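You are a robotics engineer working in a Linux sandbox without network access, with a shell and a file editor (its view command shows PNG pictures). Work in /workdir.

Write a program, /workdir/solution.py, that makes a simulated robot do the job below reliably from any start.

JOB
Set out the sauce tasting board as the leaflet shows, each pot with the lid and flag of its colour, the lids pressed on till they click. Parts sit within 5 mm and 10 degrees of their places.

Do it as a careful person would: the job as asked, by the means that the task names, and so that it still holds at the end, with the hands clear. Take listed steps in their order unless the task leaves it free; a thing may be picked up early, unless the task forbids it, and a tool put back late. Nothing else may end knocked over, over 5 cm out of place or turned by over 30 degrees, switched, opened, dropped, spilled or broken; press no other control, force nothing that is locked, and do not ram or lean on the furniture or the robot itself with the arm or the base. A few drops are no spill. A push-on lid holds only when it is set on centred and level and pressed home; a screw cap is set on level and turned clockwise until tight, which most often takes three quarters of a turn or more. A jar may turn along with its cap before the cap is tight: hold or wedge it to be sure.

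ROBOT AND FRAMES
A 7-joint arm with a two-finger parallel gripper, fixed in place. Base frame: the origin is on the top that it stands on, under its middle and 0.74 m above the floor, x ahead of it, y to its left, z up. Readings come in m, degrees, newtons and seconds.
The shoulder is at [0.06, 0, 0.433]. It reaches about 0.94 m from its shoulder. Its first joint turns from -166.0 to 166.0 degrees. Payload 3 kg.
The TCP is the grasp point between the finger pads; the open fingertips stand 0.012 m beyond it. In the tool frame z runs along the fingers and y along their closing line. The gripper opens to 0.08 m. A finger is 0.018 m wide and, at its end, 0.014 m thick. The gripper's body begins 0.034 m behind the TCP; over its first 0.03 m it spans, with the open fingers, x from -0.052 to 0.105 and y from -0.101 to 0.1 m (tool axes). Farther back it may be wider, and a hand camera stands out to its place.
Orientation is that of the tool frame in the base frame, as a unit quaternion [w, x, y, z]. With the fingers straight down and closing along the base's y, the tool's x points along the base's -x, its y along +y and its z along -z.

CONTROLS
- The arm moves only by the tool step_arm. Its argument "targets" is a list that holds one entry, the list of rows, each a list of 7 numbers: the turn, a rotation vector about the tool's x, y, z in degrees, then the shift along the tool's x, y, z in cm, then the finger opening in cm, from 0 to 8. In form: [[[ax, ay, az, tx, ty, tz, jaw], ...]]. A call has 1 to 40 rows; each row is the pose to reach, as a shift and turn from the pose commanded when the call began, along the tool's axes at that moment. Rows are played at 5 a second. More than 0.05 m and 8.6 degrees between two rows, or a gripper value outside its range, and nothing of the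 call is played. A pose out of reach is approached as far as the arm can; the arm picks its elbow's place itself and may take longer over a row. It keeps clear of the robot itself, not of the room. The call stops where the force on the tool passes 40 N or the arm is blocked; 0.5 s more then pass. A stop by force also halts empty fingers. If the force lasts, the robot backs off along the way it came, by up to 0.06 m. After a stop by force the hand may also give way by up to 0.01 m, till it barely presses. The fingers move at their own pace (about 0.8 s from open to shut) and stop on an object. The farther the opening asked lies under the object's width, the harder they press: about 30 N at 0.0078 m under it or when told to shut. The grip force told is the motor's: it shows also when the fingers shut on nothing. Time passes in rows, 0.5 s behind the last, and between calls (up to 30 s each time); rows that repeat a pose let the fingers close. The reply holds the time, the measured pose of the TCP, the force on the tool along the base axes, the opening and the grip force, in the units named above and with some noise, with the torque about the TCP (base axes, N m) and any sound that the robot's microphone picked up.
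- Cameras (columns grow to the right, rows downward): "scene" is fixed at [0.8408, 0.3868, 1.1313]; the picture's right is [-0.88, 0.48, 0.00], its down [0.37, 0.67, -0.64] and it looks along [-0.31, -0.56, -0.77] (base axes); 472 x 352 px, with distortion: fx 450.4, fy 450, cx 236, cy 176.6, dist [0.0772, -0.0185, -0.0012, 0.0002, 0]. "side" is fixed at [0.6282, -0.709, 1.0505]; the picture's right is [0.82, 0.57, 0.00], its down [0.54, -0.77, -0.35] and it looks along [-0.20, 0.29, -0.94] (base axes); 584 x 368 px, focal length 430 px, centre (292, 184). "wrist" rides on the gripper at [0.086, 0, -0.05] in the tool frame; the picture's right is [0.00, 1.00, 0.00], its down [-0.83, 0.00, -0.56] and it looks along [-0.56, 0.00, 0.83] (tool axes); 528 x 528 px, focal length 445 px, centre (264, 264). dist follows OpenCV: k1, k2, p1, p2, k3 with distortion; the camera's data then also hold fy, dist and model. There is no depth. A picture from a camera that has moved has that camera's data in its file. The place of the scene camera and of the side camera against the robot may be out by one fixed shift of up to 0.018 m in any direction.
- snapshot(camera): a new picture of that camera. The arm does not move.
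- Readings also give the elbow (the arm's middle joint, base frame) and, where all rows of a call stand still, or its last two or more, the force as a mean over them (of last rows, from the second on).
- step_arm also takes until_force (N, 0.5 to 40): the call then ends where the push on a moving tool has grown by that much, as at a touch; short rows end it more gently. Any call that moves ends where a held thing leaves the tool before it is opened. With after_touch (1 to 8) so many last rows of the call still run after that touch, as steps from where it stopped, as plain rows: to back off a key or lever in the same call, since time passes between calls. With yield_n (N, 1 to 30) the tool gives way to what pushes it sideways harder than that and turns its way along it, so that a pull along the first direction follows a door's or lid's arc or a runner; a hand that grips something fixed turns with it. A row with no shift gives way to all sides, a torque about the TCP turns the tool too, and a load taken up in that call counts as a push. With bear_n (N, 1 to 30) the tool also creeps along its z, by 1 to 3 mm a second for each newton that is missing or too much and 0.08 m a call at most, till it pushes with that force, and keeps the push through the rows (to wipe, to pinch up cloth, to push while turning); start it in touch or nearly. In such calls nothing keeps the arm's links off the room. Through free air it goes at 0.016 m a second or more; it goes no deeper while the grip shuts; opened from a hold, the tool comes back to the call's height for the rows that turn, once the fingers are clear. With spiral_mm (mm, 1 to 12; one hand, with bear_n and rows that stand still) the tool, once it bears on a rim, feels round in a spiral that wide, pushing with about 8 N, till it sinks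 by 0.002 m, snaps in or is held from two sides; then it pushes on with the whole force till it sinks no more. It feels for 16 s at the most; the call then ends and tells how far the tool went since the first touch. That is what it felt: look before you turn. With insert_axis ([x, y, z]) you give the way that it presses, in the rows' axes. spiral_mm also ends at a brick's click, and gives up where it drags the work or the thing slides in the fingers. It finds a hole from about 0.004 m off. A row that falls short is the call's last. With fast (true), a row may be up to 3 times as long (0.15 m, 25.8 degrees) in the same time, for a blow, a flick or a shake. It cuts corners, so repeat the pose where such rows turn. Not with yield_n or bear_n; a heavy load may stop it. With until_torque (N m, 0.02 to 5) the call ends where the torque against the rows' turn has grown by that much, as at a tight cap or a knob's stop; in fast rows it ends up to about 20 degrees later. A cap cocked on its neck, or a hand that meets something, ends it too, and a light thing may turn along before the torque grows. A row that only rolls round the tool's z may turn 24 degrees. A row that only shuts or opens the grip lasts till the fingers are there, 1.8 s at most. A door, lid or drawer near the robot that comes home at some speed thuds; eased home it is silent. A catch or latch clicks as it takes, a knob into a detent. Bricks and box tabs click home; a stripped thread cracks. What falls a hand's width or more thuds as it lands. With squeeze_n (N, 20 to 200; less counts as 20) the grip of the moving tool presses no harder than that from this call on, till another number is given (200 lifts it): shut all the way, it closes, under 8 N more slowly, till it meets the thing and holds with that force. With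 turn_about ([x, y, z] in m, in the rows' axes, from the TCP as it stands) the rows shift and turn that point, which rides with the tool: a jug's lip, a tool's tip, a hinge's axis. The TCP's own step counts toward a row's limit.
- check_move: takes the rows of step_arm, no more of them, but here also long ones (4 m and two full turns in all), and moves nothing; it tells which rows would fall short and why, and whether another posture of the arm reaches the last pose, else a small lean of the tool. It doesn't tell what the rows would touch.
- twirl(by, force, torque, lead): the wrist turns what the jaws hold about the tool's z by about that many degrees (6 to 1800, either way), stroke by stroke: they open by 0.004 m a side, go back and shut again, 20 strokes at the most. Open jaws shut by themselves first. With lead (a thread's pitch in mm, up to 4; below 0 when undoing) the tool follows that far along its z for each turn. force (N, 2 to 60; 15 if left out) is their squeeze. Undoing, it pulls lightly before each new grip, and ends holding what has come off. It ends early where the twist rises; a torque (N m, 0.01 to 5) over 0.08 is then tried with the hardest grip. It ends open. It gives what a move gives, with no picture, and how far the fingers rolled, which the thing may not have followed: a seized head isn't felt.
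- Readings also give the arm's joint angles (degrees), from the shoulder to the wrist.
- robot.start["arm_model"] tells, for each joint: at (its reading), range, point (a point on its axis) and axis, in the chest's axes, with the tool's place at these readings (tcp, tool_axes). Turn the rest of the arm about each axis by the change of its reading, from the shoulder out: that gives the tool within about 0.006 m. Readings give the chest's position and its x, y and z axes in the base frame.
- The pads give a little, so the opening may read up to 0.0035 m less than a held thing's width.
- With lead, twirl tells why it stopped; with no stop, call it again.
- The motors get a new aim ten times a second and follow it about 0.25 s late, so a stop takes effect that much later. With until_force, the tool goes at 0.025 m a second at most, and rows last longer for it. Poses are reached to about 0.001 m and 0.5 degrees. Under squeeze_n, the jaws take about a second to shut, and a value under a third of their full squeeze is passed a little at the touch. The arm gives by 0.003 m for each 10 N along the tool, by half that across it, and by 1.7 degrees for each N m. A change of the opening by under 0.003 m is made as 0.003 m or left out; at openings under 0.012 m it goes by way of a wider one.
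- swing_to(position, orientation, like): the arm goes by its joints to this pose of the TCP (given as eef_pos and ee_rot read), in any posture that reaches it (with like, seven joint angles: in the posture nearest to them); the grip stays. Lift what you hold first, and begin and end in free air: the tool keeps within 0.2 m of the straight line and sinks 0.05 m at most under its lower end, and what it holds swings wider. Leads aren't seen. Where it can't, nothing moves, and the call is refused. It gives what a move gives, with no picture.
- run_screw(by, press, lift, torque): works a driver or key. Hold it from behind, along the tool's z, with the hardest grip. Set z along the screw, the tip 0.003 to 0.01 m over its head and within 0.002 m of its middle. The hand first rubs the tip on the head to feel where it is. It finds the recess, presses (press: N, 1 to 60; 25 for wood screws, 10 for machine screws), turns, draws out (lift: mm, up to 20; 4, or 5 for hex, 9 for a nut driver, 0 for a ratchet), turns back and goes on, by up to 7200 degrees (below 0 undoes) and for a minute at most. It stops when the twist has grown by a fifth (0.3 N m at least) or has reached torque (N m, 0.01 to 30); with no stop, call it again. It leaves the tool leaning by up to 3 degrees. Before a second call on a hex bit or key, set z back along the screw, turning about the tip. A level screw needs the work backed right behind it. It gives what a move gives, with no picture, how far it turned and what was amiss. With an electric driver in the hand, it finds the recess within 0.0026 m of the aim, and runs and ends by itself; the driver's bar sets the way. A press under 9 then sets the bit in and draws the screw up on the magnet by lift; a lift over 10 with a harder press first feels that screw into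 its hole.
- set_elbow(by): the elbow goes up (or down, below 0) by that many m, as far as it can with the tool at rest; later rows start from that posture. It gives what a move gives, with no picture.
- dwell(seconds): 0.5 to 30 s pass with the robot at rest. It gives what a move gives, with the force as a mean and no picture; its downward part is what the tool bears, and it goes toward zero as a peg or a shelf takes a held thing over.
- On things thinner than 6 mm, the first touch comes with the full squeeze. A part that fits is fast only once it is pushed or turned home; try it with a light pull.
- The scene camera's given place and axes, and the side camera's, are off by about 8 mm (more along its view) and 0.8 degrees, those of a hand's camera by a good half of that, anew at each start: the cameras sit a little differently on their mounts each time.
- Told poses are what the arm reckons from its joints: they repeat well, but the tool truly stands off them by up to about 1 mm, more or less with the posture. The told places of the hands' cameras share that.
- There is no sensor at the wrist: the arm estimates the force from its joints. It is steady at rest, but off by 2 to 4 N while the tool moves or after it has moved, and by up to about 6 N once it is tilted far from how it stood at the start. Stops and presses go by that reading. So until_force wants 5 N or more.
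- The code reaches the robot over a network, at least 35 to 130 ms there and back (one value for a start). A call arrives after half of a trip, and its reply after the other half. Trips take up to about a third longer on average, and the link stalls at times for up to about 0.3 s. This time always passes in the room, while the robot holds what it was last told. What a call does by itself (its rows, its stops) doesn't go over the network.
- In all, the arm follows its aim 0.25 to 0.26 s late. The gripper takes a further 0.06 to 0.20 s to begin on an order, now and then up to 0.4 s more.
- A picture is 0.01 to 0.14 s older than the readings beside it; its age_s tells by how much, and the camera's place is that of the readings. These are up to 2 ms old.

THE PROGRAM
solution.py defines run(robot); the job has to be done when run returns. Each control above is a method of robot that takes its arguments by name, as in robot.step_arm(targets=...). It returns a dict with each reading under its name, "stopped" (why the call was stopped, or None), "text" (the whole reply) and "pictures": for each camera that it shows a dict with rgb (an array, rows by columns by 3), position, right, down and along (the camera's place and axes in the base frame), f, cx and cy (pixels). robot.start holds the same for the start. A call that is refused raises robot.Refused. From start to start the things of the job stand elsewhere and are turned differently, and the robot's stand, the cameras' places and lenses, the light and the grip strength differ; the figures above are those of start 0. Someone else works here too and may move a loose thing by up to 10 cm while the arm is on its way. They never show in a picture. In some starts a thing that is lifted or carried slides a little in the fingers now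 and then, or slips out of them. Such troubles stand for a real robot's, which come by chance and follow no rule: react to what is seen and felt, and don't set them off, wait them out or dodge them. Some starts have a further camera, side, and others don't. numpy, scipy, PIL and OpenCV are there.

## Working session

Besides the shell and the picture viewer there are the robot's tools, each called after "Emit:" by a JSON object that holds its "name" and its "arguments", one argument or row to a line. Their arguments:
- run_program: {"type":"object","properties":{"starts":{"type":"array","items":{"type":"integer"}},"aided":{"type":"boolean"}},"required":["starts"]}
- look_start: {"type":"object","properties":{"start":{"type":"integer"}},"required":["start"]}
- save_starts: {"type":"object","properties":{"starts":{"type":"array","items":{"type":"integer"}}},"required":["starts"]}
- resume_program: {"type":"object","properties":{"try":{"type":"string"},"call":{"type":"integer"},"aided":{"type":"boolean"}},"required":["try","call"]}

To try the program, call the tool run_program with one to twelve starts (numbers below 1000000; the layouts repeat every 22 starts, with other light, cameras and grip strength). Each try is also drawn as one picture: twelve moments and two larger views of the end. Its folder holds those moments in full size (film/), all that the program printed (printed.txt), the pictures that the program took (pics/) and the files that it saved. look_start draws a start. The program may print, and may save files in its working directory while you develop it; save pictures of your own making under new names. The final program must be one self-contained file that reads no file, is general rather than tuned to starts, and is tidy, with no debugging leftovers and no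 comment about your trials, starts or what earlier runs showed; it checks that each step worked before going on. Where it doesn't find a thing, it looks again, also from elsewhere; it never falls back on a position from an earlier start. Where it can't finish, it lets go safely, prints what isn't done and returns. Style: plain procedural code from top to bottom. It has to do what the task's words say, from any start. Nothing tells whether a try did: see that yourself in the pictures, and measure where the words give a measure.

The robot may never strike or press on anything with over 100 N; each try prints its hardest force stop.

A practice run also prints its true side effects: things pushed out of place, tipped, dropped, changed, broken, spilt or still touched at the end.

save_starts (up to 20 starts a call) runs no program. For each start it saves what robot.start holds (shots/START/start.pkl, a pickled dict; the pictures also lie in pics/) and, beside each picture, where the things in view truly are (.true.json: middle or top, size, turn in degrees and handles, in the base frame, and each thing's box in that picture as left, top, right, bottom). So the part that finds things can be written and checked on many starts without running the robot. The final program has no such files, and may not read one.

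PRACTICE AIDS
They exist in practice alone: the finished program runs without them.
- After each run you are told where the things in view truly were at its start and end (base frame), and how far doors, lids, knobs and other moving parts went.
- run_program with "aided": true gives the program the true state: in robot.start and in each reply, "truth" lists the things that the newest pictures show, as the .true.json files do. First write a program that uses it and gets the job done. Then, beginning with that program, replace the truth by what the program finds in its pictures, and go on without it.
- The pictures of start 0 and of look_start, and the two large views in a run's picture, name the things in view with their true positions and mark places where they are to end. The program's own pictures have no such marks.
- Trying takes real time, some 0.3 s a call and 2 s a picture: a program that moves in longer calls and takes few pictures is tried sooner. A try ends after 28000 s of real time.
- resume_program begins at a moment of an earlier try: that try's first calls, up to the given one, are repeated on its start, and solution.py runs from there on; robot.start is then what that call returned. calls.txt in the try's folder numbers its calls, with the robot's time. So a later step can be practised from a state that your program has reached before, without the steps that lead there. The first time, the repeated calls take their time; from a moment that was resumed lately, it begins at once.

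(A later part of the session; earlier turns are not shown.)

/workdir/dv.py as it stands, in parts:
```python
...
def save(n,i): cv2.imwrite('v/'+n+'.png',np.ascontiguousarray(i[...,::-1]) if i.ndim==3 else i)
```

View /workdir/runs/033_start506/film.png

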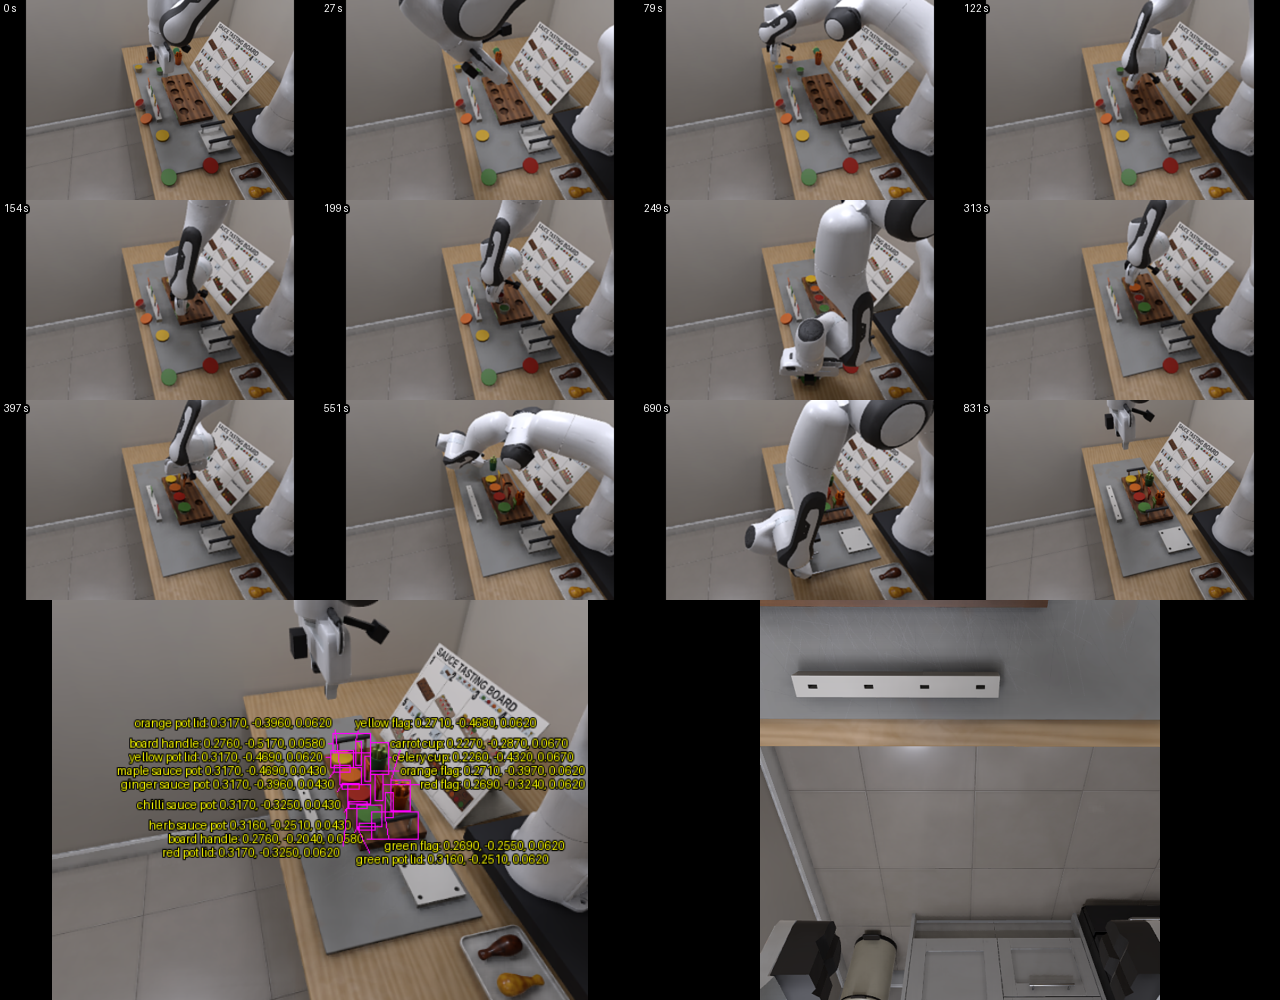

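```bash
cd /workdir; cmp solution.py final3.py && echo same
```

```text
same
```

Emit:
{"name": "run_program", "arguments": {
  "starts": [512,513,514,515,516,517,518,519,520,521]
}}

```text
start 512: the program ran to its end; ended at 726 s after 374 calls; force stops 0; side effects: none; picture: runs/034_start512/film.png
truly, at the start (base frame, m): maple sauce pot middle [0.508, -0.691, 0.026], turned -39.0 degrees; yellow flag middle [0.44, -0.326, 0.05], turned 90.0 degrees; ginger sauce pot middle [0.152, -0.672, 0.026], turned -3.0 degrees; orange flag middle [0.44, -0.462, 0.05], turned 90.0 degrees; chilli sauce pot middle [0.504, -0.509, 0.027], turned 64.0 degrees; red flag middle [0.44, -0.258, 0.05], turned 90.0 degrees; herb sauce pot middle [0.405, -0.586, 0.031], turned -100.0 degrees; green flag middle [0.44, -0.394, 0.05], turned 90.0 degrees; celery cup middle [0.197, -0.582, 0.055], turned -175.0 degrees; carrot cup middle [0.284, -0.735, 0.055], turned -69.0 degrees; board handle middle [0.238, -0.12, 0.046], turned 90.0 degrees; board handle middle [0.238, -0.04, 0.046], turned 90.0 degrees; yellow pot lid middle [0.349, -0.131, 0.016], turned 176.0 degrees; orange pot lid middle [0.504, -0.357, 0.013], turned -54.0 degrees; red pot lid middle [0.359, -0.046, 0.016], turned 178.0 degrees; green pot lid middle [0.477, -0.029, 0.016], turned -128.0 degrees
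truly, at the end (base frame, m): maple sauce pot middle [0.318, -0.468, 0.043], turned 81.0 degrees; yellow flag middle [0.267, -0.469, 0.062], turned -90.0 degrees; ginger sauce pot middle [0.317, -0.396, 0.043], turned -37.0 degrees; orange flag middle [0.267, -0.396, 0.062], turned 90.0 degrees; chilli sauce pot middle [0.317, -0.324, 0.043], turned 42.0 degrees; red flag middle [0.27, -0.325, 0.062], turned 90.0 degrees; herb sauce pot middle [0.316, -0.252, 0.043], turned -153.0 degrees; green flag middle [0.269, -0.253, 0.062], turned 90.0 degrees; celery cup middle [0.227, -0.432, 0.067], turned 175.0 degrees; carrot cup middle [0.227, -0.288, 0.067], turned -93.0 degrees; board handle middle [0.275, -0.204, 0.058], turned 90.0 degrees; board handle middle [0.275, -0.516, 0.058], turned -90.0 degrees; yellow pot lid middle [0.318, -0.468, 0.062], turned 88.0 degrees; orange pot lid middle [0.317, -0.396, 0.062], turned 108.0 degrees; red pot lid middle [0.317, -0.324, 0.062], turned 124.0 degrees; green pot lid middle [0.316, -0.252, 0.062], turned 178.0 degrees
The board is set out.

start 513: the program ran to its end; ended at 774 s after 403 calls; force stops 0; side effects: none; picture: runs/034_start513/film.png
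truly, at the start (base frame, m): maple sauce pot middle [0.388, -0.718, 0.031], turned -170.0 degrees; yellow flag middle [0.44, -0.326, 0.05], turned 90.0 degrees; ginger sauce pot middle [0.506, -0.446, 0.026], turned -156.0 degrees; orange flag middle [0.44, -0.462, 0.05], turned 90.0 degrees; chilli sauce pot middle [0.245, -0.609, 0.031], turned -121.0 degrees; red flag middle [0.44, -0.258, 0.05], turned 90.0 degrees; herb sauce pot middle [0.452, -0.541, 0.031], turned -8.0 degrees; green flag middle [0.44, -0.394, 0.05], turned 90.0 degrees; celery cup middle [0.263, -0.797, 0.021], turned -179.0 degrees; carrot cup middle [0.24, -0.685, 0.055], turned 90.0 degrees; board handle middle [0.238, -0.12, 0.046], turned 90.0 degrees; board handle middle [0.238, -0.04, 0.046], turned 90.0 degrees; yellow pot lid middle [0.341, -0.109, 0.016], turned -5.0 degrees; orange pot lid middle [0.472, -0.14, 0.016], turned -160.0 degrees; red pot lid middle [0.388, 0.023, 0.015], turned 9.0 degrees; green pot lid middle [0.474, -0.008, 0.016], turned -61.0 degrees
truly, at the end (base frame, m): maple sauce pot middle [0.317, -0.468, 0.043], turned 176.0 degrees; yellow flag middle [0.271, -0.468, 0.062], turned -90.0 degrees; ginger sauce pot middle [0.316, -0.396, 0.043], turned 7.0 degrees; orange flag middle [0.267, -0.397, 0.062], turned 90.0 degrees; chilli sauce pot middle [0.318, -0.324, 0.043], turned -13.0 degrees; red flag middle [0.267, -0.325, 0.062], turned 90.0 degrees; herb sauce pot middle [0.316, -0.252, 0.043], turned -1.0 degrees; green flag middle [0.267, -0.252, 0.062], turned 90.0 degrees; celery cup middle [0.227, -0.433, 0.067], turned 67.0 degrees; carrot cup middle [0.228, -0.288, 0.067], turned 116.0 degrees; board handle middle [0.276, -0.206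, 0.058], turned 90.0 degrees; board handle middle [0.275, -0.516, 0.058], turned -90.0 degrees; yellow pot lid middle [0.317, -0.468, 0.062], turned -33.0 degrees; orange pot lid middle [0.316, -0.396, 0.062], turned 135.0 degrees; red pot lid middle [0.318, -0.324, 0.062], turned 68.0 degrees; green pot lid middle [0.316, -0.252, 0.062], turned -116.0 degrees
The red pot slipped out of the fingers.
The board is set out.

start 514: the program ran to its end; ended at 997 s after 473 calls; force stops 0; side effects: none; picture: runs/034_start514/film.png
truly, at the start (base frame, m): maple sauce pot middle [0.74, 0.522, 0.031], turned -80.0 degrees; yellow flag middle [0.376, 0.49, 0.05], turned 180.0 degrees; ginger sauce pot middle [0.72, 0.231, 0.031], turned 86.0 degrees; orange flag middle [0.512, 0.49, 0.05], turned 180.0 degrees; chilli sauce pot middle [0.619, 0.501, 0.031], turned -92.0 degrees; red flag middle [0.308, 0.49, 0.05], turned 180.0 degrees; herb sauce pot middle [0.666, 0.435, 0.031], turned 1.0 degrees; green flag middle [0.444, 0.49, 0.05], turned 180.0 degrees; celery cup middle [0.752, 0.43, 0.055], turned -12.0 degrees; carrot cup middle [0.838, 0.337, 0.022], turned 104.0 degrees; board handle middle [0.17, 0.288, 0.046], turned 180.0 degrees; board handle middle [0.09, 0.288, 0.046], turned 180.0 degrees; yellow pot lid middle [0.173, 0.405, 0.016], turned 180.0 degrees; orange pot lid middle [0.198, 0.542, 0.015], turned 136.0 degrees; red pot lid middle [0.074, 0.399, 0.016], turned -46.0 degrees; green pot lid middle [0.054, 0.501, 0.016], turned -150.0 degrees
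truly, at the end (base frame, m): maple sauce pot middle [0.518, 0.366, 0.043], turned 38.0 degrees; yellow flag middle [0.518, 0.321, 0.062], turned 0.0 degrees; ginger sauce pot middle [0.446, 0.367, 0.043], turned 135.0 degrees; orange flag middle [0.446, 0.317, 0.062], turned 0.0 degrees; chilli sauce pot middle [0.374, 0.367, 0.043], turned -23.0 degrees; red flag middle [0.374, 0.317, 0.062], turned 180.0 degrees; herb sauce pot middle [0.302, 0.367, 0.043], turned 71.0 degrees; green flag middle [0.302, 0.318, 0.062], turned 0.0 degrees; celery cup middle [0.482, 0.276, 0.067], turned 3.0 degrees; carrot cup middle [0.338, 0.276, 0.067], turned 11.0 degrees; board handle middle [0.254, 0.325, 0.058], turned -180.0 degrees; board handle middle [0.566, 0.325, 0.058], turned 0.0 degrees; yellow pot lid middle [0.518, 0.366, 0.062], turned -53.0 degrees; orange pot lid middle [0.446, 0.367, 0.062], turned 100.0 degrees; red pot lid middle [0.374, 0.367, 0.062], turned 79.0 degrees; green pot lid middle [0.302, 0.367, 0.062], turned -150.0 degrees
The yellow flag slipped out of the fingers.
The yellow flag slipped out of the fingers.
The board is set out.

start 515: the program ran to its end; ended at 752 s after 372 calls; force stops 0; side effects: none; picture: runs/034_start515/film.png
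truly, at the start (base frame, m): maple sauce pot middle [0.461, -0.707, 0.031], turned 114.0 degrees; yellow flag middle [0.44, -0.326, 0.05], turned 90.0 degrees; ginger sauce pot middle [0.364, -0.728, 0.031], turned 133.0 degrees; orange flag middle [0.44, -0.462, 0.05], turned 90.0 degrees; chilli sauce pot middle [0.469, -0.558, 0.031], turned -133.0 degrees; red flag middle [0.44, -0.258, 0.05], turned 90.0 degrees; herb sauce pot middle [0.503, -0.425, 0.027], turned -147.0 degrees; green flag middle [0.44, -0.394, 0.05], turned 90.0 degrees; celery cup middle [0.124, -0.707, 0.021], turned -106.0 degrees; carrot cup middle [0.268, -0.684, 0.055], turned -99.0 degrees; board handle middle [0.238, -0.12, 0.046], turned 90.0 degrees; board handle middle [0.238, -0.04, 0.046], turned 90.0 degrees; yellow pot lid middle [0.368, -0.108, 0.016], turned 147.0 degrees; orange pot lid middle [0.499, -0.144, 0.014], turned -89.0 degrees; red pot lid middle [0.3, 0.024, 0.015], turned -139.0 degrees; green pot lid middle [0.469, 0.032, 0.012], turned 29.0 degrees
truly, at the end (base frame, m): maple sauce pot middle [0.317, -0.468, 0.043], turned 127.0 degrees; yellow flag middle [0.269, -0.468, 0.062], turned -90.0 degrees; ginger sauce pot middle [0.317, -0.397, 0.043], turned 152.0 degrees; orange flag middle [0.271, -0.396, 0.062], turned 90.0 degrees; chilli sauce pot middle [0.317, -0.325, 0.043], turned -105.0 degrees; red flag middle [0.269, -0.324, 0.062], turned 90.0 degrees; herb sauce pot middle [0.317, -0.252, 0.043], turned 24.0 degrees; green flag middle [0.267, -0.252, 0.062], turned 90.0 degrees; celery cup middle [0.227, -0.433, 0.067], turned -132.0 degrees; carrot cup middle [0.226, -0.288, 0.067], turned -73.0 degrees; board handle middle [0.275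, -0.516, 0.058], turned 90.0 degrees; board handle middle [0.276, -0.204, 0.058], turned 90.0 degrees; yellow pot lid middle [0.317, -0.468, 0.062], turned -87.0 degrees; orange pot lid middle [0.317, -0.397, 0.062], turned -129.0 degrees; red pot lid middle [0.317, -0.325, 0.062], turned 79.0 degrees; green pot lid middle [0.317, -0.252, 0.062], turned 72.0 degrees
The board is set out.

start 516: the program ran to its end; ended at 732 s after 360 calls; force stops 0; side effects: none; picture: runs/034_start516/film.png
truly, at the start (base frame, m): maple sauce pot middle [0.456, -0.666, 0.031], turned -29.0 degrees; yellow flag middle [0.44, -0.326, 0.05], turned 90.0 degrees; ginger sauce pot middle [0.176, -0.759, 0.026], turned -81.0 degrees; orange flag middle [0.44, -0.462, 0.05], turned 90.0 degrees; chilli sauce pot middle [0.424, -0.531, 0.031], turned 140.0 degrees; red flag middle [0.44, -0.258, 0.05], turned 90.0 degrees; herb sauce pot middle [0.305, -0.785, 0.023], turned -7.0 degrees; green flag middle [0.44, -0.394, 0.05], turned 90.0 degrees; celery cup middle [0.175, -0.623, 0.055], turned 176.0 degrees; carrot cup middle [0.173, -0.685, 0.055], turned 92.0 degrees; board handle middle [0.238, -0.12, 0.046], turned 90.0 degrees; board handle middle [0.238, -0.04, 0.046], turned 90.0 degrees; yellow pot lid middle [0.438, -0.075, 0.016], turned -69.0 degrees; orange pot lid middle [0.485, -0.192, 0.016], turned 102.0 degrees; red pot lid middle [0.319, 0.029, 0.013], turned -153.0 degrees; green pot lid middle [0.495, 0.022, 0.011], turned -108.0 degrees
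truly, at the end (base frame, m): maple sauce pot middle [0.318, -0.468, 0.043], turned -37.0 degrees; yellow flag middle [0.269, -0.468, 0.062], turned -90.0 degrees; ginger sauce pot middle [0.317, -0.396, 0.043], turned 90.0 degrees; orange flag middle [0.267, -0.396, 0.062], turned 90.0 degrees; chilli sauce pot middle [0.317, -0.324, 0.043], turned 177.0 degrees; red flag middle [0.269, -0.324, 0.062], turned 90.0 degrees; herb sauce pot middle [0.316, -0.252, 0.043], turned -148.0 degrees; green flag middle [0.269, -0.252, 0.062], turned 92.0 degrees; celery cup middle [0.226, -0.432, 0.067], turned -140.0 degrees; carrot cup middle [0.226, -0.289, 0.067], turned 34.0 degrees; board handle middle [0.276, -0.204, 0.058], turned 90.0 degrees; board handle middle [0.276, -0.516, 0.058], turned 90.0 degrees; yellow pot lid middle [0.318, -0.468, 0.062], turned -136.0 degrees; orange pot lid middle [0.317, -0.396, 0.062], turned 57.0 degrees; red pot lid middle [0.317, -0.324, 0.062], turned 53.0 degrees; green pot lid middle [0.316, -0.252, 0.062], turned -25.0 degrees
The board is set out.

start 517: the program ran to its end; ended at 751 s after 369 calls; force stops 0; side effects: none; picture: runs/034_start517/film.png
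truly, at the start (base frame, m): maple sauce pot middle [0.726, -0.151, 0.031], turned 19.0 degrees; yellow flag middle [0.542, 0.081, 0.05], turned 135.0 degrees; ginger sauce pot middle [0.602, -0.428, 0.023], turned 131.0 degrees; orange flag middle [0.638, -0.016, 0.05], turned 135.0 degrees; chilli sauce pot middle [0.633, 0.083, 0.026], turned 139.0 degrees; red flag middle [0.494, 0.129, 0.05], turned 135.0 degrees; herb sauce pot middle [0.704, 0.012, 0.026], turned -41.0 degrees; green flag middle [0.59, 0.033, 0.05], turned 135.0 degrees; celery cup middle [0.622, -0.238, 0.055], turned 24.0 degrees; carrot cup middle [0.722, -0.265, 0.055], turned -43.0 degrees; board handle middle [0.253, 0.083, 0.046], turned 135.0 degrees; board handle middle [0.197, 0.14, 0.046], turned 135.0 degrees; yellow pot lid middle [0.338, 0.164, 0.016], turned 135.0 degrees; orange pot lid middle [0.455, 0.202, 0.016], turned -76.0 degrees; red pot lid middle [0.257, 0.26, 0.016], turned -121.0 degrees; green pot lid middle [0.339, 0.344, 0.013], turned 65.0 degrees
truly, at the end (base frame, m): maple sauce pot middle [0.556, -0.107, 0.043], turned 130.0 degrees; yellow flag middle [0.52, -0.142, 0.062], turned -45.0 degrees; ginger sauce pot middle [0.504, -0.056, 0.043], turned -134.0 degrees; orange flag middle [0.471, -0.089, 0.062], turned 135.0 degrees; chilli sauce pot middle [0.453, -0.005, 0.043], turned -56.0 degrees; red flag middle [0.421, -0.038, 0.062], turned 135.0 degrees; herb sauce pot middle [0.402, 0.046, 0.043], turned 128.0 degrees; green flag middle [0.371, 0.011, 0.062], turned 135.0 degrees; celery cup middle [0.466, -0.144, 0.067], turned 54.0 degrees; carrot cup middle [0.364, -0.044, 0.067], turned -117.0 degrees; board handle middle [0.56, -0.17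, 0.058], turned 135.0 degrees; board handle middle [0.339, 0.051, 0.058], turned 135.0 degrees; yellow pot lid middle [0.556, -0.107, 0.062], turned 49.0 degrees; orange pot lid middle [0.504, -0.056, 0.062], turned -140.0 degrees; red pot lid middle [0.453, -0.005, 0.062], turned 96.0 degrees; green pot lid middle [0.402, 0.046, 0.062], turned 175.0 degrees
The board is set out.

start 518: the program ran to its end; ended at 1000 s after 441 calls; force stops 0; side effects: none; picture: runs/034_start518/film.png
truly, at the start (base frame, m): maple sauce pot middle [0.413, -0.719, 0.031], turned -25.0 degrees; yellow flag middle [0.44, -0.326, 0.05], turned 90.0 degrees; ginger sauce pot middle [0.526, -0.482, 0.022], turned 100.0 degrees; orange flag middle [0.44, -0.462, 0.05], turned 90.0 degrees; chilli sauce pot middle [0.457, -0.562, 0.031], turned -85.0 degrees; red flag middle [0.44, -0.258, 0.05], turned 90.0 degrees; herb sauce pot middle [0.506, -0.733, 0.026], turned -47.0 degrees; green flag middle [0.44, -0.394, 0.05], turned 90.0 degrees; celery cup middle [0.314, -0.655, 0.055], turned -77.0 degrees; carrot cup middle [0.234, -0.579, 0.055], turned 54.0 degrees; board handle middle [0.238, -0.12, 0.046], turned 90.0 degrees; board handle middle [0.238, -0.04, 0.046], turned 90.0 degrees; yellow pot lid middle [0.355, -0.123, 0.016], turned 90.0 degrees; orange pot lid middle [0.451, -0.079, 0.016], turned 2.0 degrees; red pot lid middle [0.237, 0.023, 0.017], turned -176.0 degrees; green pot lid middle [0.467, 0.021, 0.014], turned -114.0 degrees
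truly, at the end (base frame, m): maple sauce pot middle [0.317, -0.469, 0.043], turned -17.0 degrees; yellow flag middle [0.271, -0.466, 0.062], turned -90.0 degrees; ginger sauce pot middle [0.317, -0.396, 0.043], turned -138.0 degrees; orange flag middle [0.271, -0.397, 0.062], turned 90.0 degrees; chilli sauce pot middle [0.317, -0.325, 0.043], turned -61.0 degrees; red flag middle [0.267, -0.324, 0.062], turned 89.0 degrees; herb sauce pot middle [0.317, -0.251, 0.043], turned -140.0 degrees; green flag middle [0.267, -0.252, 0.062], turned 90.0 degrees; celery cup middle [0.226, -0.433, 0.067], turned -81.0 degrees; carrot cup middle [0.228, -0.288, 0.067], turned 99.0 degrees; board handle middle [0.275, -0.516, 0.058], turned 90.0 degrees; board handle middle [0.276, -0.204, 0.058], turned 90.0 degrees; yellow pot lid middle [0.317, -0.469, 0.062], turned -23.0 degrees; orange pot lid middle [0.317, -0.396, 0.062], turned -71.0 degrees; red pot lid middle [0.317, -0.325, 0.062], turned 87.0 degrees; green pot lid middle [0.317, -0.251, 0.062], turned -63.0 degrees
The board is set out.

start 519: the program ran to its end; ended at 994 s after 454 calls; force stops 0; side effects: none; picture: runs/034_start519/film.png
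truly, at the start (base frame, m): maple sauce pot middle [0.522, -0.634, 0.022], turned -91.0 degrees; yellow flag middle [0.44, -0.326, 0.05], turned 90.0 degrees; ginger sauce pot middle [0.356, -0.739, 0.031], turned 31.0 degrees; orange flag middle [0.44, -0.462, 0.05], turned 90.0 degrees; chilli sauce pot middle [0.506, -0.517, 0.026], turned -124.0 degrees; red flag middle [0.44, -0.258, 0.05], turned 90.0 degrees; herb sauce pot middle [0.404, -0.598, 0.031], turned -28.0 degrees; green flag middle [0.44, -0.394, 0.05], turned 90.0 degrees; celery cup middle [0.304, -0.614, 0.055], turned -79.0 degrees; carrot cup middle [0.202, -0.717, 0.055], turned 52.0 degrees; board handle middle [0.238, -0.12, 0.046], turned 90.0 degrees; board handle middle [0.238, -0.04, 0.046], turned 90.0 degrees; yellow pot lid middle [0.332, -0.136, 0.016], turned 1.0 degrees; orange pot lid middle [0.497, -0.345, 0.014], turned 129.0 degrees; red pot lid middle [0.352, 0.007, 0.016], turned 35.0 degrees; green pot lid middle [0.475, -0.184, 0.016], turned 20.0 degrees
truly, at the end (base frame, m): maple sauce pot middle [0.317, -0.468, 0.043], turned 76.0 degrees; yellow flag middle [0.267, -0.469, 0.062], turned -90.0 degrees; ginger sauce pot middle [0.317, -0.396, 0.043], turned -25.0 degrees; orange flag middle [0.267, -0.396, 0.062], turned 90.0 degrees; chilli sauce pot middle [0.317, -0.324, 0.043], turned -120.0 degrees; red flag middle [0.267, -0.325, 0.062], turned 90.0 degrees; herb sauce pot middle [0.317, -0.253, 0.043], turned 48.0 degrees; green flag middle [0.267, -0.252, 0.062], turned 90.0 degrees; celery cup middle [0.227, -0.432, 0.067], turned -81.0 degrees; carrot cup middle [0.226, -0.288, 0.067], turned 1.0 degrees; board handle middle [0.275, -0.516,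 0.058], turned 90.0 degrees; board handle middle [0.275, -0.204, 0.058], turned 90.0 degrees; yellow pot lid middle [0.317, -0.468, 0.062], turned -20.0 degrees; orange pot lid middle [0.317, -0.396, 0.062], turned -76.0 degrees; red pot lid middle [0.317, -0.324, 0.062], turned -51.0 degrees; green pot lid middle [0.317, -0.253, 0.062], turned -27.0 degrees
The orange pot slipped out of the fingers.
The green pot slipped out of the fingers.
The board is set out.

start 520: the program ran to its end; ended at 700 s after 370 calls; force stops 0; side effects: none; picture: runs/034_start520/film.png
truly, at the start (base frame, m): maple sauce pot middle [0.505, -0.728, 0.031], turned -15.0 degrees; yellow flag middle [0.49, -0.326, 0.05], turned 90.0 degrees; ginger sauce pot middle [0.308, -0.599, 0.031], turned 72.0 degrees; orange flag middle [0.49, -0.462, 0.05], turned 90.0 degrees; chilli sauce pot middle [0.513, -0.559, 0.031], turned 117.0 degrees; red flag middle [0.49, -0.258, 0.05], turned 90.0 degrees; herb sauce pot middle [0.236, -0.588, 0.031], turned 177.0 degrees; green flag middle [0.49, -0.394, 0.05], turned 90.0 degrees; celery cup middle [0.332, -0.799, 0.021], turned 23.0 degrees; carrot cup middle [0.233, -0.687, 0.055], turned -85.0 degrees; board handle middle [0.288, -0.12, 0.046], turned 90.0 degrees; board handle middle [0.288, -0.04, 0.046], turned 90.0 degrees; yellow pot lid middle [0.405, -0.123, 0.016], turned 90.0 degrees; orange pot lid middle [0.495, -0.123, 0.016], turned 90.0 degrees; red pot lid middle [0.407, 0.016, 0.016], turned -144.0 degrees; green pot lid middle [0.532, 0.014, 0.012], turned 36.0 degrees
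truly, at the end (base frame, m): maple sauce pot middle [0.366, -0.468, 0.043], turned 120.0 degrees; yellow flag middle [0.319, -0.468, 0.062], turned -90.0 degrees; ginger sauce pot middle [0.367, -0.396, 0.043], turned 27.0 degrees; orange flag middle [0.321, -0.396, 0.062], turned 90.0 degrees; chilli sauce pot middle [0.367, -0.324, 0.043], turned 144.0 degrees; red flag middle [0.319, -0.324, 0.062], turned -90.0 degrees; herb sauce pot middle [0.367, -0.252, 0.043], turned -73.0 degrees; green flag middle [0.319, -0.252, 0.062], turned 90.0 degrees; celery cup middle [0.276, -0.432, 0.067], turned 24.0 degrees; carrot cup middle [0.276, -0.288, 0.067], turned -63.0 degrees; board handle middle [0.325, -0.516, 0.058], turned -90.0 degrees; board handle middle [0.326, -0.204, 0.058], turned 90.0 degrees; yellow pot lid middle [0.366, -0.468, 0.062], turned -144.0 degrees; orange pot lid middle [0.367, -0.396, 0.062], turned 23.0 degrees; red pot lid middle [0.367, -0.324, 0.062], turned 170.0 degrees; green pot lid middle [0.367, -0.252, 0.062], turned 79.0 degrees
The board is set out.

start 521: the program ran to its end; ended at 621 s after 332 calls; force stops 0; side effects: none; picture: runs/034_start521/film.png
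truly, at the start (base frame, m): maple sauce pot middle [0.453, -0.725, 0.031], turned 48.0 degrees; yellow flag middle [0.44, -0.326, 0.05], turned 90.0 degrees; ginger sauce pot middle [0.33, -0.69, 0.031], turned 124.0 degrees; orange flag middle [0.44, -0.462, 0.05], turned 90.0 degrees; chilli sauce pot middle [0.468, -0.526, 0.031], turned 94.0 degrees; red flag middle [0.44, -0.258, 0.05], turned 90.0 degrees; herb sauce pot middle [0.387, -0.6, 0.031], turned -138.0 degrees; green flag middle [0.44, -0.394, 0.05], turned 90.0 degrees; celery cup middle [0.254, -0.616, 0.055], turned -92.0 degrees; carrot cup middle [0.23, -0.723, 0.055], turned -173.0 degrees; board handle middle [0.238, -0.12, 0.046], turned 90.0 degrees; board handle middle [0.238, -0.04, 0.046], turned 90.0 degrees; yellow pot lid middle [0.355, -0.123, 0.016], turned 90.0 degrees; orange pot lid middle [0.445, -0.123, 0.016], turned 90.0 degrees; red pot lid middle [0.368, -0.009, 0.016], turned 120.0 degrees; green pot lid middle [0.488, -0.036, 0.016], turned -20.0 degrees
truly, at the end (base frame, m): maple sauce pot middle [0.317, -0.469, 0.043], turned -80.0 degrees; yellow flag middle [0.269, -0.468, 0.062], turned -90.0 degrees; ginger sauce pot middle [0.317, -0.397, 0.043], turned -98.0 degrees; orange flag middle [0.269, -0.396, 0.062], turned 90.0 degrees; chilli sauce pot middle [0.318, -0.324, 0.043], turned 83.0 degrees; red flag middle [0.269, -0.324, 0.062], turned 90.0 degrees; herb sauce pot middle [0.316, -0.252, 0.043], turned -169.0 degrees; green flag middle [0.269, -0.255, 0.062], turned 90.0 degrees; celery cup middle [0.227, -0.433, 0.067], turned -58.0 degrees; carrot cup middle [0.228, -0.288, 0.067], turned -168.0 degrees; board handle middle [0.275, -0.204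, 0.058], turned 90.0 degrees; board handle middle [0.275, -0.518, 0.058], turned 90.0 degrees; yellow pot lid middle [0.317, -0.469, 0.062], turned 44.0 degrees; orange pot lid middle [0.317, -0.397, 0.062], turned 16.0 degrees; red pot lid middle [0.318, -0.324, 0.062], turned 33.0 degrees; green pot lid middle [0.316, -0.252, 0.062], turned -68.0 degrees
The board is set out.
```

View /workdir/runs/034_start518/film.png

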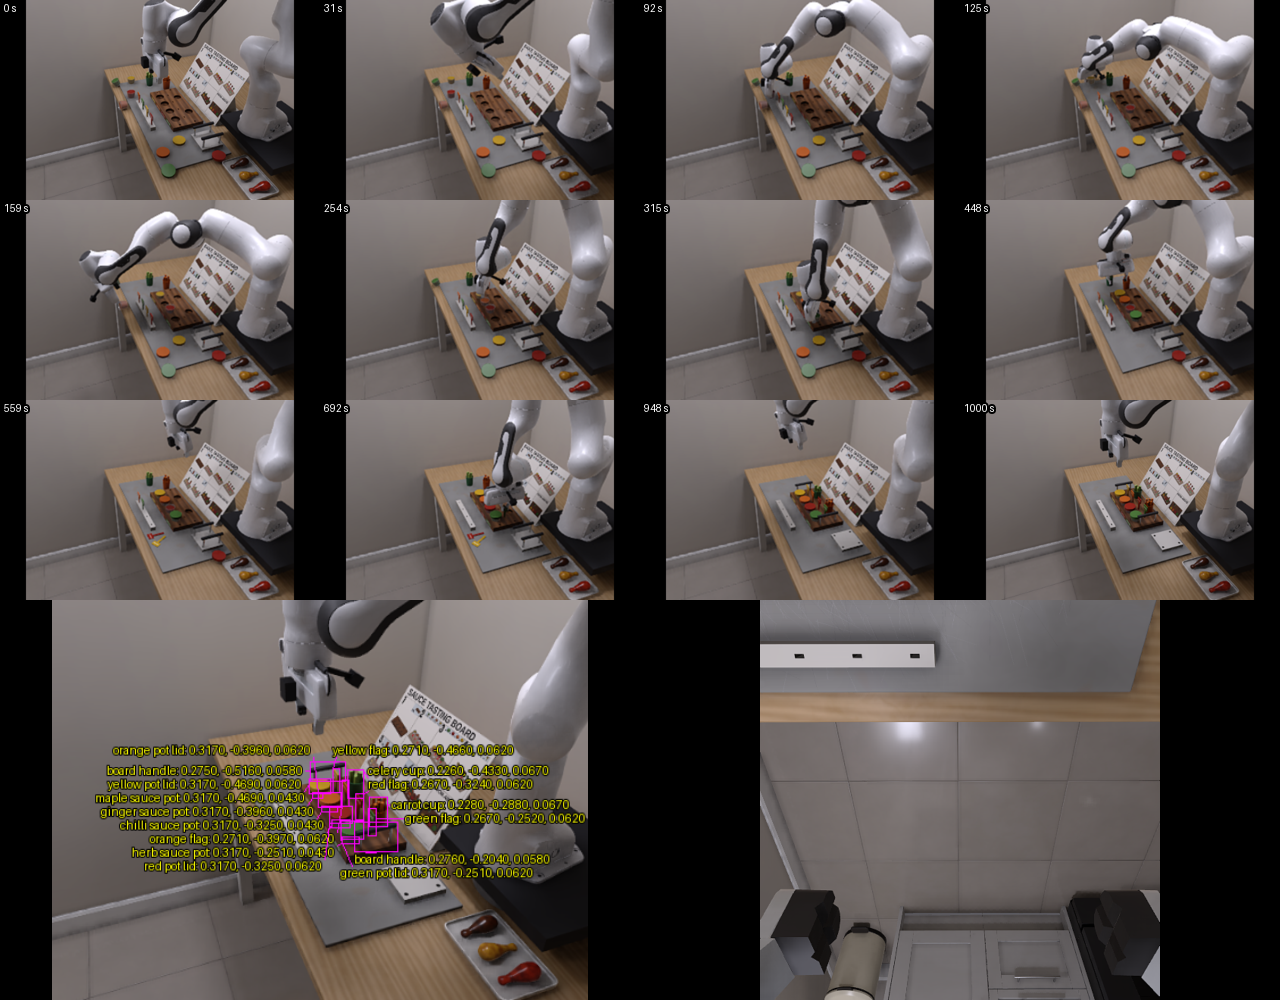

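```bash
cd /workdir; cmp solution.py final3.py && cmp solution.py runs/034_start518/solution.py && echo same; grep -nE '^\s*#|"""' solution.py | grep -v -- '-----' | sed 's/^\([0-9]*\): */\1 /; s/"""//g' | cut -c1-135; grep -nE "open\(|pickle|np\.load|imread|imwrite|sleep|print\(" solution.py; awk '{if (NR>1 && $2-p>14) print $0, $2-p; p=$2}' runs/034_start518/calls.txt
```

```text
same
1 Sets out the sauce tasting board in the leaflet's order: pots, lids, flags, cups, handles.
6 
18 # What is known at present: the robot's readings, the board's pose, the parts, and what the hand holds.
37 A small motion given as three millimetres and three degrees.
80 Points that fill a box; by default only its corners.
98 The pose's orientation, turned the shortest way until its z points up.
117 # Boxes as the ranges of x, y and z: the robot's stand in the base frame, the others in the board's frame.
126 # The parts' shapes, as the points of convex bodies.
147 The parts in the leaflet's order, each with its place on the board.
158 The other part of that kind which has this one's colour, if there is one.
163 The middle of a part's coloured bulk.
170 Tool poses, joint places and joint axes for rows of joint angles.
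190 Joint angles near the given ones that reach the tool poses, and the strain of each (inf: out of reach).
212 Elbow-up joint angles for tool poses, and their strains. Near its stops the last joint is tried both ways round.
229 Notes the tool's pose, a click, and whether the held part has left the fingers.
241 Notes that the part is not where it was believed to be, but likely somewhere under the hand.
246 Poses as rows from the present aim, their turns running on past half a turn.
256 Runs the tool through the poses, one a row. False if it was stopped or fell short.
270 Cuts a path into rows of at most pace metres and 8 degrees, eased at both ends.
286 Follows the path until a touch. The force reading is rough, so a stop more than slack from its end is tried again.
304 A box whose upright edges may be rounded, up to a cylinder.
314 From each point to the solid; below zero inside it.
321 The least distance to each solid; exact only for the near ones.
337 What parts can rest on: table, mat, board, the racks of flags and handles.
344 The robot's stand, foot and post, and once the board is found, the tray, the leaflet and the walls.
355 Points on the faces of a box.
380 The pose, moved out or in until the wrist is neither too near to the shoulder nor too far from it.
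390 The pose drawn back and up to at least that height.
396 A tool pose as bearing, radius and height from the shoulder, two leans, and the roll nearest to the last joint's.
405 Poses that lead round the shoulder from one to the other, rolling the way that the last joint can.
413 Poses that lead from this one up to the height: straight up, or slanting where the arm or the room call for it.
425 Up, across and down, at the first height that clears everything.
446 Goes by the joints, high over the table, into an easy posture over the goal, or else over where the tool is.
461 Goes back a little from something that the arm has met on these rows, and notes where they led.
468 Takes the tool to a pose in free air, anew where the arm could not follow. True if it got there with what it held.
489 # For each colour: its hue, the spread of that, and how vivid it is at the least and in full.
494 A picture of the hand camera, with the pose of the tool that took it.
504 Whether the hand has ample room at this pose, and on its way there past the walls.
510 A picture of the target from the nearest direction that the arm can take, in a list; empty if there is none.
542 Marks where each picture is hidden neither by the fingers nor by the parts that count as hiding.
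556 How much each pixel looks like the colour. Glare and clear walls leave the hue in linear light unchanged.
570 The mean likeness of points in space over the pictures that show them, if two or more do.
576 Edge strength (up to 1) times cosine and sine of twice the edge's direction.
592 Rows of point and direction along a closed line.
607 Where the lines fall in the picture, and their normals there.
613 For line points with an edge within reach: the point, the edge's pixel, and the normal weighted by its clearness.
635 Pulls the lines that model(view, pose) gives onto edges, moving about the pivot by some slack (mm, degrees).
648 From 0 to 1: how much of the model's visible lines lies on edges.
659 The pose after the slide that lays most of the lines on edges, and how many points then match.
666 Lays pattern(turn) = (points, values) over a map, x down its rows; the best match and its pose from the corner.
679 The points of a map that starts at the corner's pose.
700 Looks down on a spot and searches the picture for the board's pattern of wells.
715 Fits the camera's seat on the hand and the board's pose to pictures from several sides.
738 The board's pose as these pictures show it, or None if it is not about where it was.
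750 The colour that the grey mat has in these pictures.
757 The room that the leaning leaflet takes up; if it is not seen, all of the table behind the mat.
771 # The share of a part's outline that has to lie on edges for it to count as seen.
783 # Rims and corners that show only from close by: rows of point, direction and the side that they are seen from.
792 # The inner rim that shows on top of a lid that lies upside down.
797 The part's visible outline and rims in its own frame, less what is sunk under the floor.
821 A model for settle. Given a pose, it leaves out what a well, slot or rack hides there.
829 The pictures that show the point, the nearest first.
840 The slid poses whose outlines fit edges and colour best and that are not sunk in the table.
862 How far the fit at this pose exceeds the least that is believed: by edges, colour and resting on something.
876 A handle's pose turned about its bar.
886 The fitness of the best pose near any of the given ones, and that pose.
906 Ways that a part may stand or lie, at most 18 degrees apart.
913 Upright, tipped by the mat's edge or on its side; flags and handles as a rack holds them.
919 Places beside the known parts where the pictures agree on a colour, the clearest first.
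928 A lying flag's or handle's pose, tipped so that it lies as low as it can, if there is only level ground under it.
940 Notes a part's pose: upright if nearly so, and resting on what is just under it.
958 Points all along the rack that is made for this kind of part.
966 Tries the part at the spots that nothing known accounts for, in its rack and at its place.
969 
986 Brings what is known of the parts up to date with pictures from several sides.
1010 Takes one close picture and refines the part's pose. If it does not show there, the part counts as lost,
1011 unless it shows faintly and pictures from several sides have already answered that doubt.
1031 Whether a handle is held so. Its other leg is then out of sight, and a picture tells little of depth and turn.
1036 Fits how the held part sits in the fingers, in which it may have slid, swung or rolled. False if nothing fits.
1067 Moves the held part's believed foot up along the line of sight, the one way that a picture hardly tells.
1083 Pictures of the whole mat and the table around it, from three sides.
1097 Pictures of the table beyond both ends of the mat, where a part may have rolled.
1104 Where the fingers can close on a part, and how far the hand may lean there.
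1107 
1134 The tool at each site, leant about its closing line and drawn back until the part clears the palm.
1137 
1157 # Stretches that a fallen part can be taken by: the middle, the axis that they run along, and their thicknesses in mm.
1165 Rough grips across each limb of a fallen part, also askew, as the closing fingers turn it square.
1178 The cost of nearness to things, for the hand there and on its way in and out; inf if it would touch.
1192 For each way that works with the part at this pose: its cost, the way, and the best spin about the part's axis.
1225 The holds on the part where it is now; fine adds the less usual ones.
1231 The other parts that take up the room of this one at that pose.
1237 The easiest of the picks with which the part can be put at the stop, else at its place; None if there is none.
1252 Roomy spots on the mat that lie well within reach and away from the given points; first those near to the part.
1272 A plan that stands the part on one of the spots, or else lays it there, so that it can be taken on from there.
1275 
1305 Tool poses that turn a held lid over about the origin; none if this grip does not allow it.
1309 
1317 A plan that turns an upside-down lid over on a free spot.
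1331 A plan that takes the part to its place, or a step nearer to it; None if there is none.
1340 For a fallen handle that can only be put into the other one's place: the first step of letting them change places.
1354 Whether the part could be moved on if the others were not there.
1365 A plan that sets aside a loose part that keeps the hand from this one or from its place.
1381 # Newtons with which each kind of part is gripped, and pushed home.
1384 # Fingers shut only this far under a lid's width let it pivot between them.
1386 # Where the tries at a place aim, in strides along the tool's x and y.
1391 Opens the fingers where they are and draws them back.
1398 Brings the open hand before the part, in a posture from which the arm can carry it all the way.
1408 Rows that lift the held part. From the table's front edge they bring it in over the mat, low if there is room.
1435 Takes the part up. False if it was not there or did not stay firmly in the fingers.
1460 Notes the board's pose, if it was seen; what is set out on it goes along.
1469 Looks for a board that has been moved, first from above, then closely. True if it was found.
1476 Fits the held part and the board to a new picture, and tells for each whether it showed.
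1482 The move of the held part by so many strides. A handle held by one leg takes the first with its other leg alone.
1491 Lines the held part up with its place by eye and lowers it in. True once it has sunk all the way.
1494 
1530 Presses with shut fingers on the middle of a lid that lies on its pot.
1542 Lowers the held part until it touches. True if it is still held then.
1552 Stands the held lid on its edge and lowers it on to its other side. True if it is still held then.
1561 Stands the held part on a free spot of the mat and lets go of it.
1573 Moves the part as planned and checks it. Grips that failed are noted, so that others are preferred next time.
1595 Finds the board, then from several sides the camera's true seat, the leaflet and the parts.
1614 Brings the board's pose and those of the parts up to date with the pictures.
1627 Looks where the part may be, then all over the mat, then at the table's ends, and closely at what each hints at.
1640 Sets out all parts of a kind, the easiest first. True if all of them are done.
1656 Takes the steps in their order, each only after the one before, then looks everything over and mends what is amiss.
236:        print(f"The {S.held.colour} {S.held.kind} slipped out of the fingers.")
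1677:            print("The board was not found.")
1679:        print(f"A move was refused: {refusal}")
1683:    print("Not done: " + ", ".join(left) if left else "The board is set out.")
35 79.4 s check_move 30.2
99 254.4 s check_move 25
252 588.6 s check_move 15.8
```

```bash
cd /workdir && awk '$2>440 && $2<640' runs/034_start518/calls.txt | grep -v check_move | awk '{printf "%s:%s:%s  ", $1,$2,substr($4,1,5)}'; echo; ls runs/034_start518/pics | grep png | awk -F_ '$1>195 && $1<275' | tr '\n' ' '; cat cl.py | head -30
```

```text
192:452.8:step_  193:456.3:step_  195:456.6:snaps  196:460.2:step_  197:463.0:step_  198:465.5:step_  199:467.3:step_  201:474.8:step_  202:475.0:snaps  203:478.7:step_  204:480.9:step_  205:482.8:step_  206:483.0:snaps  208:500.6:step_  210:500.9:snaps  211:504.5:step_  212:507.3:step_  213:509.6:step_  214:511.4:step_  216:516.7:step_  217:518.5:step_  218:518.7:snaps  219:522.3:step_  220:524.5:step_  221:526.6:step_  222:526.7:snaps  224:535.5:step_  225:535.7:snaps  227:538.9:step_  228:539.0:snaps  230:544.4:step_  231:548.4:step_  232:548.6:snaps  234:554.1:step_  235:555.4:step_  236:555.6:snaps  238:558.8:step_  239:559.0:snaps  241:562.1:step_  242:562.2:snaps  244:566.3:step_  245:566.5:snaps  247:569.4:step_  248:569.5:snaps  250:572.6:step_  251:572.8:snaps  253:593.9:step_  255:594.2:snaps  256:597.8:step_  257:600.2:step_  258:602.0:step_  260:607.3:step_  261:607.4:snaps  262:610.2:step_  263:610.4:snaps  264:614.1:step_  265:616.3:step_  266:618.5:step_  267:620.4:step_  268:620.5:snaps  269:631.5:step_  270:635.4:swing  271:637.4:step_  273:637.7:snaps  
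196_wrist.png 199_wrist.png 205_wrist.png 209_wrist.png 216_wrist.png 218_wrist.png 223_wrist.png 229_wrist.png 237_wrist.png 241_wrist.png 246_wrist.png 254_wrist.png 258_wrist.png 262_wrist.png 265_wrist.png 269_wrist.png 273_wrist.png exec(open('off.py').read())
import json
def cview(run,k,width=.08):
    f=f'runs/{run}/pics/{k:03d}_wrist'; c=json.load(open(f+'.json')); c['rgb']=cv2.imread(f+'.png')[...,::-1].copy()
    cam=np.eye(4); cam[:3,:3]=Rotation.from_matrix(np.array([c['right'],c['down'],c['along']]).T).as_matrix(); cam[:3,3]=np.array(c['position'])-[-.0005,.0013,-.0004]
    S.tool=cam@inv(LENS); S.reply=dict(S.reply,width=width); S.robot.snapshot=lambda camera:{'pictures':{'wrist':c}}
    v=snap(); v.raw=c['rgb']; v.n=k; return v
def numbers(run): return sorted(int(f.split('/')[-1].split('_')[0]) for f in glob.glob(f'runs/{run}/pics/*_wrist.png'))
def station(run,board):
    shot('028_start50',307)
    S.parts,S.held,S.failed,S.lens,S.board,S.station=kit(),None,[],LENS,board,board
    ks=numbers(run)[2:11]; V=[cview(run,k) for k in ks]
    print(ks,calibrate(V)); S.station = shift(z=-S.board[2, 3]) @ S.board; S.grey = mat_grey(V)
    S.beside = [solid(S.station, *TRAY), solid(S.station, *TRAY_FOOD), leaflet_solid(V)]; find_parts(V); return V
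def show(*kinds):
    for p in S.parts:
        if not kinds or p.kind in kinds: print(' ',p.colour,p.kind,'LOST' if p.pose is None else (apply(p.pose,UP*MID[p.kind])*1000).round(),p.pose is not None and round(tilt(p.pose)))
_fit=fit
def verbose():
    global fit
    def fit(p,v,ps,r):
        s,q=_fit(p,v,ps,r)
        if q is not None: print('   fit',p.colour,p.kind,len(ps),round(s,2),(apply(q,UP*MID[p.kind])*1000).round(),round(tilt(q)))
        return s,q
```

```bash
cd /workdir && python3 -c "
from PIL import Image, ImageDraw
import glob
ks=sorted(int(f.split('/')[-1].split('_')[0]) for f in glob.glob('runs/034_start518/pics/*_wrist.png'))
calls=[l.split() for l in open('runs/034_start518/calls.txt') if 'snapshot' in l]
sel=[(k,c[1]) for k,c in zip(ks[1:],calls) if 445<float(c[1])<625]
sel=sel[:10]+sel[-5:]
W=Image.new('RGB',(1500,900))
for i,(k,t) in enumerate(sel):
    im=Image.open(f'runs/034_start518/pics/{k:03d}_wrist.png').convert('RGB').resize((300,300)); ImageDraw.Draw(im).text((4,4),t+' s',fill='yellow'); W.paste(im,((i%5)*300,(i//5)*300))
W.save('v/a.png')
"; sed -n 1350,1378p solution.py
```

```text
    return aside and (plan_move(twin, False) or aside)


def movable_without(part, others):
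    """Whether the part could be moved on if the others were not there."""
    poses = [other.pose for other in others]
    for other in others:
        other.pose = None
    plan = plan_move(part, False) or plan_move(part, True)
    for other, pose in zip(others, poses):
        other.pose = pose
    return plan is not None


def plan_clearing(part):
    """A plan that sets aside a loose part that keeps the hand from this one or from its place."""
    ends = [heart(part.kind, pose) for pose in (part.pose, S.board @ part.place)]
    loose = [(norm(heart(other.kind, other.pose) - ends, axis=1).min(), other)
             for other in S.parts if other is not part and other.pose is not None and not in_place(other)]
    near = [other for away, other in sorted(loose, key=first_item) if away < 0.14]
    if not near or not movable_without(part, near):
        return None
    for other in sorted(near, key=lambda other: not movable_without(part, [other])):
        plan = plan_stopover(other, picks_for(other, fallen(other)), free_spots(other, ends))
        if plan:
            return plan
    return None
```

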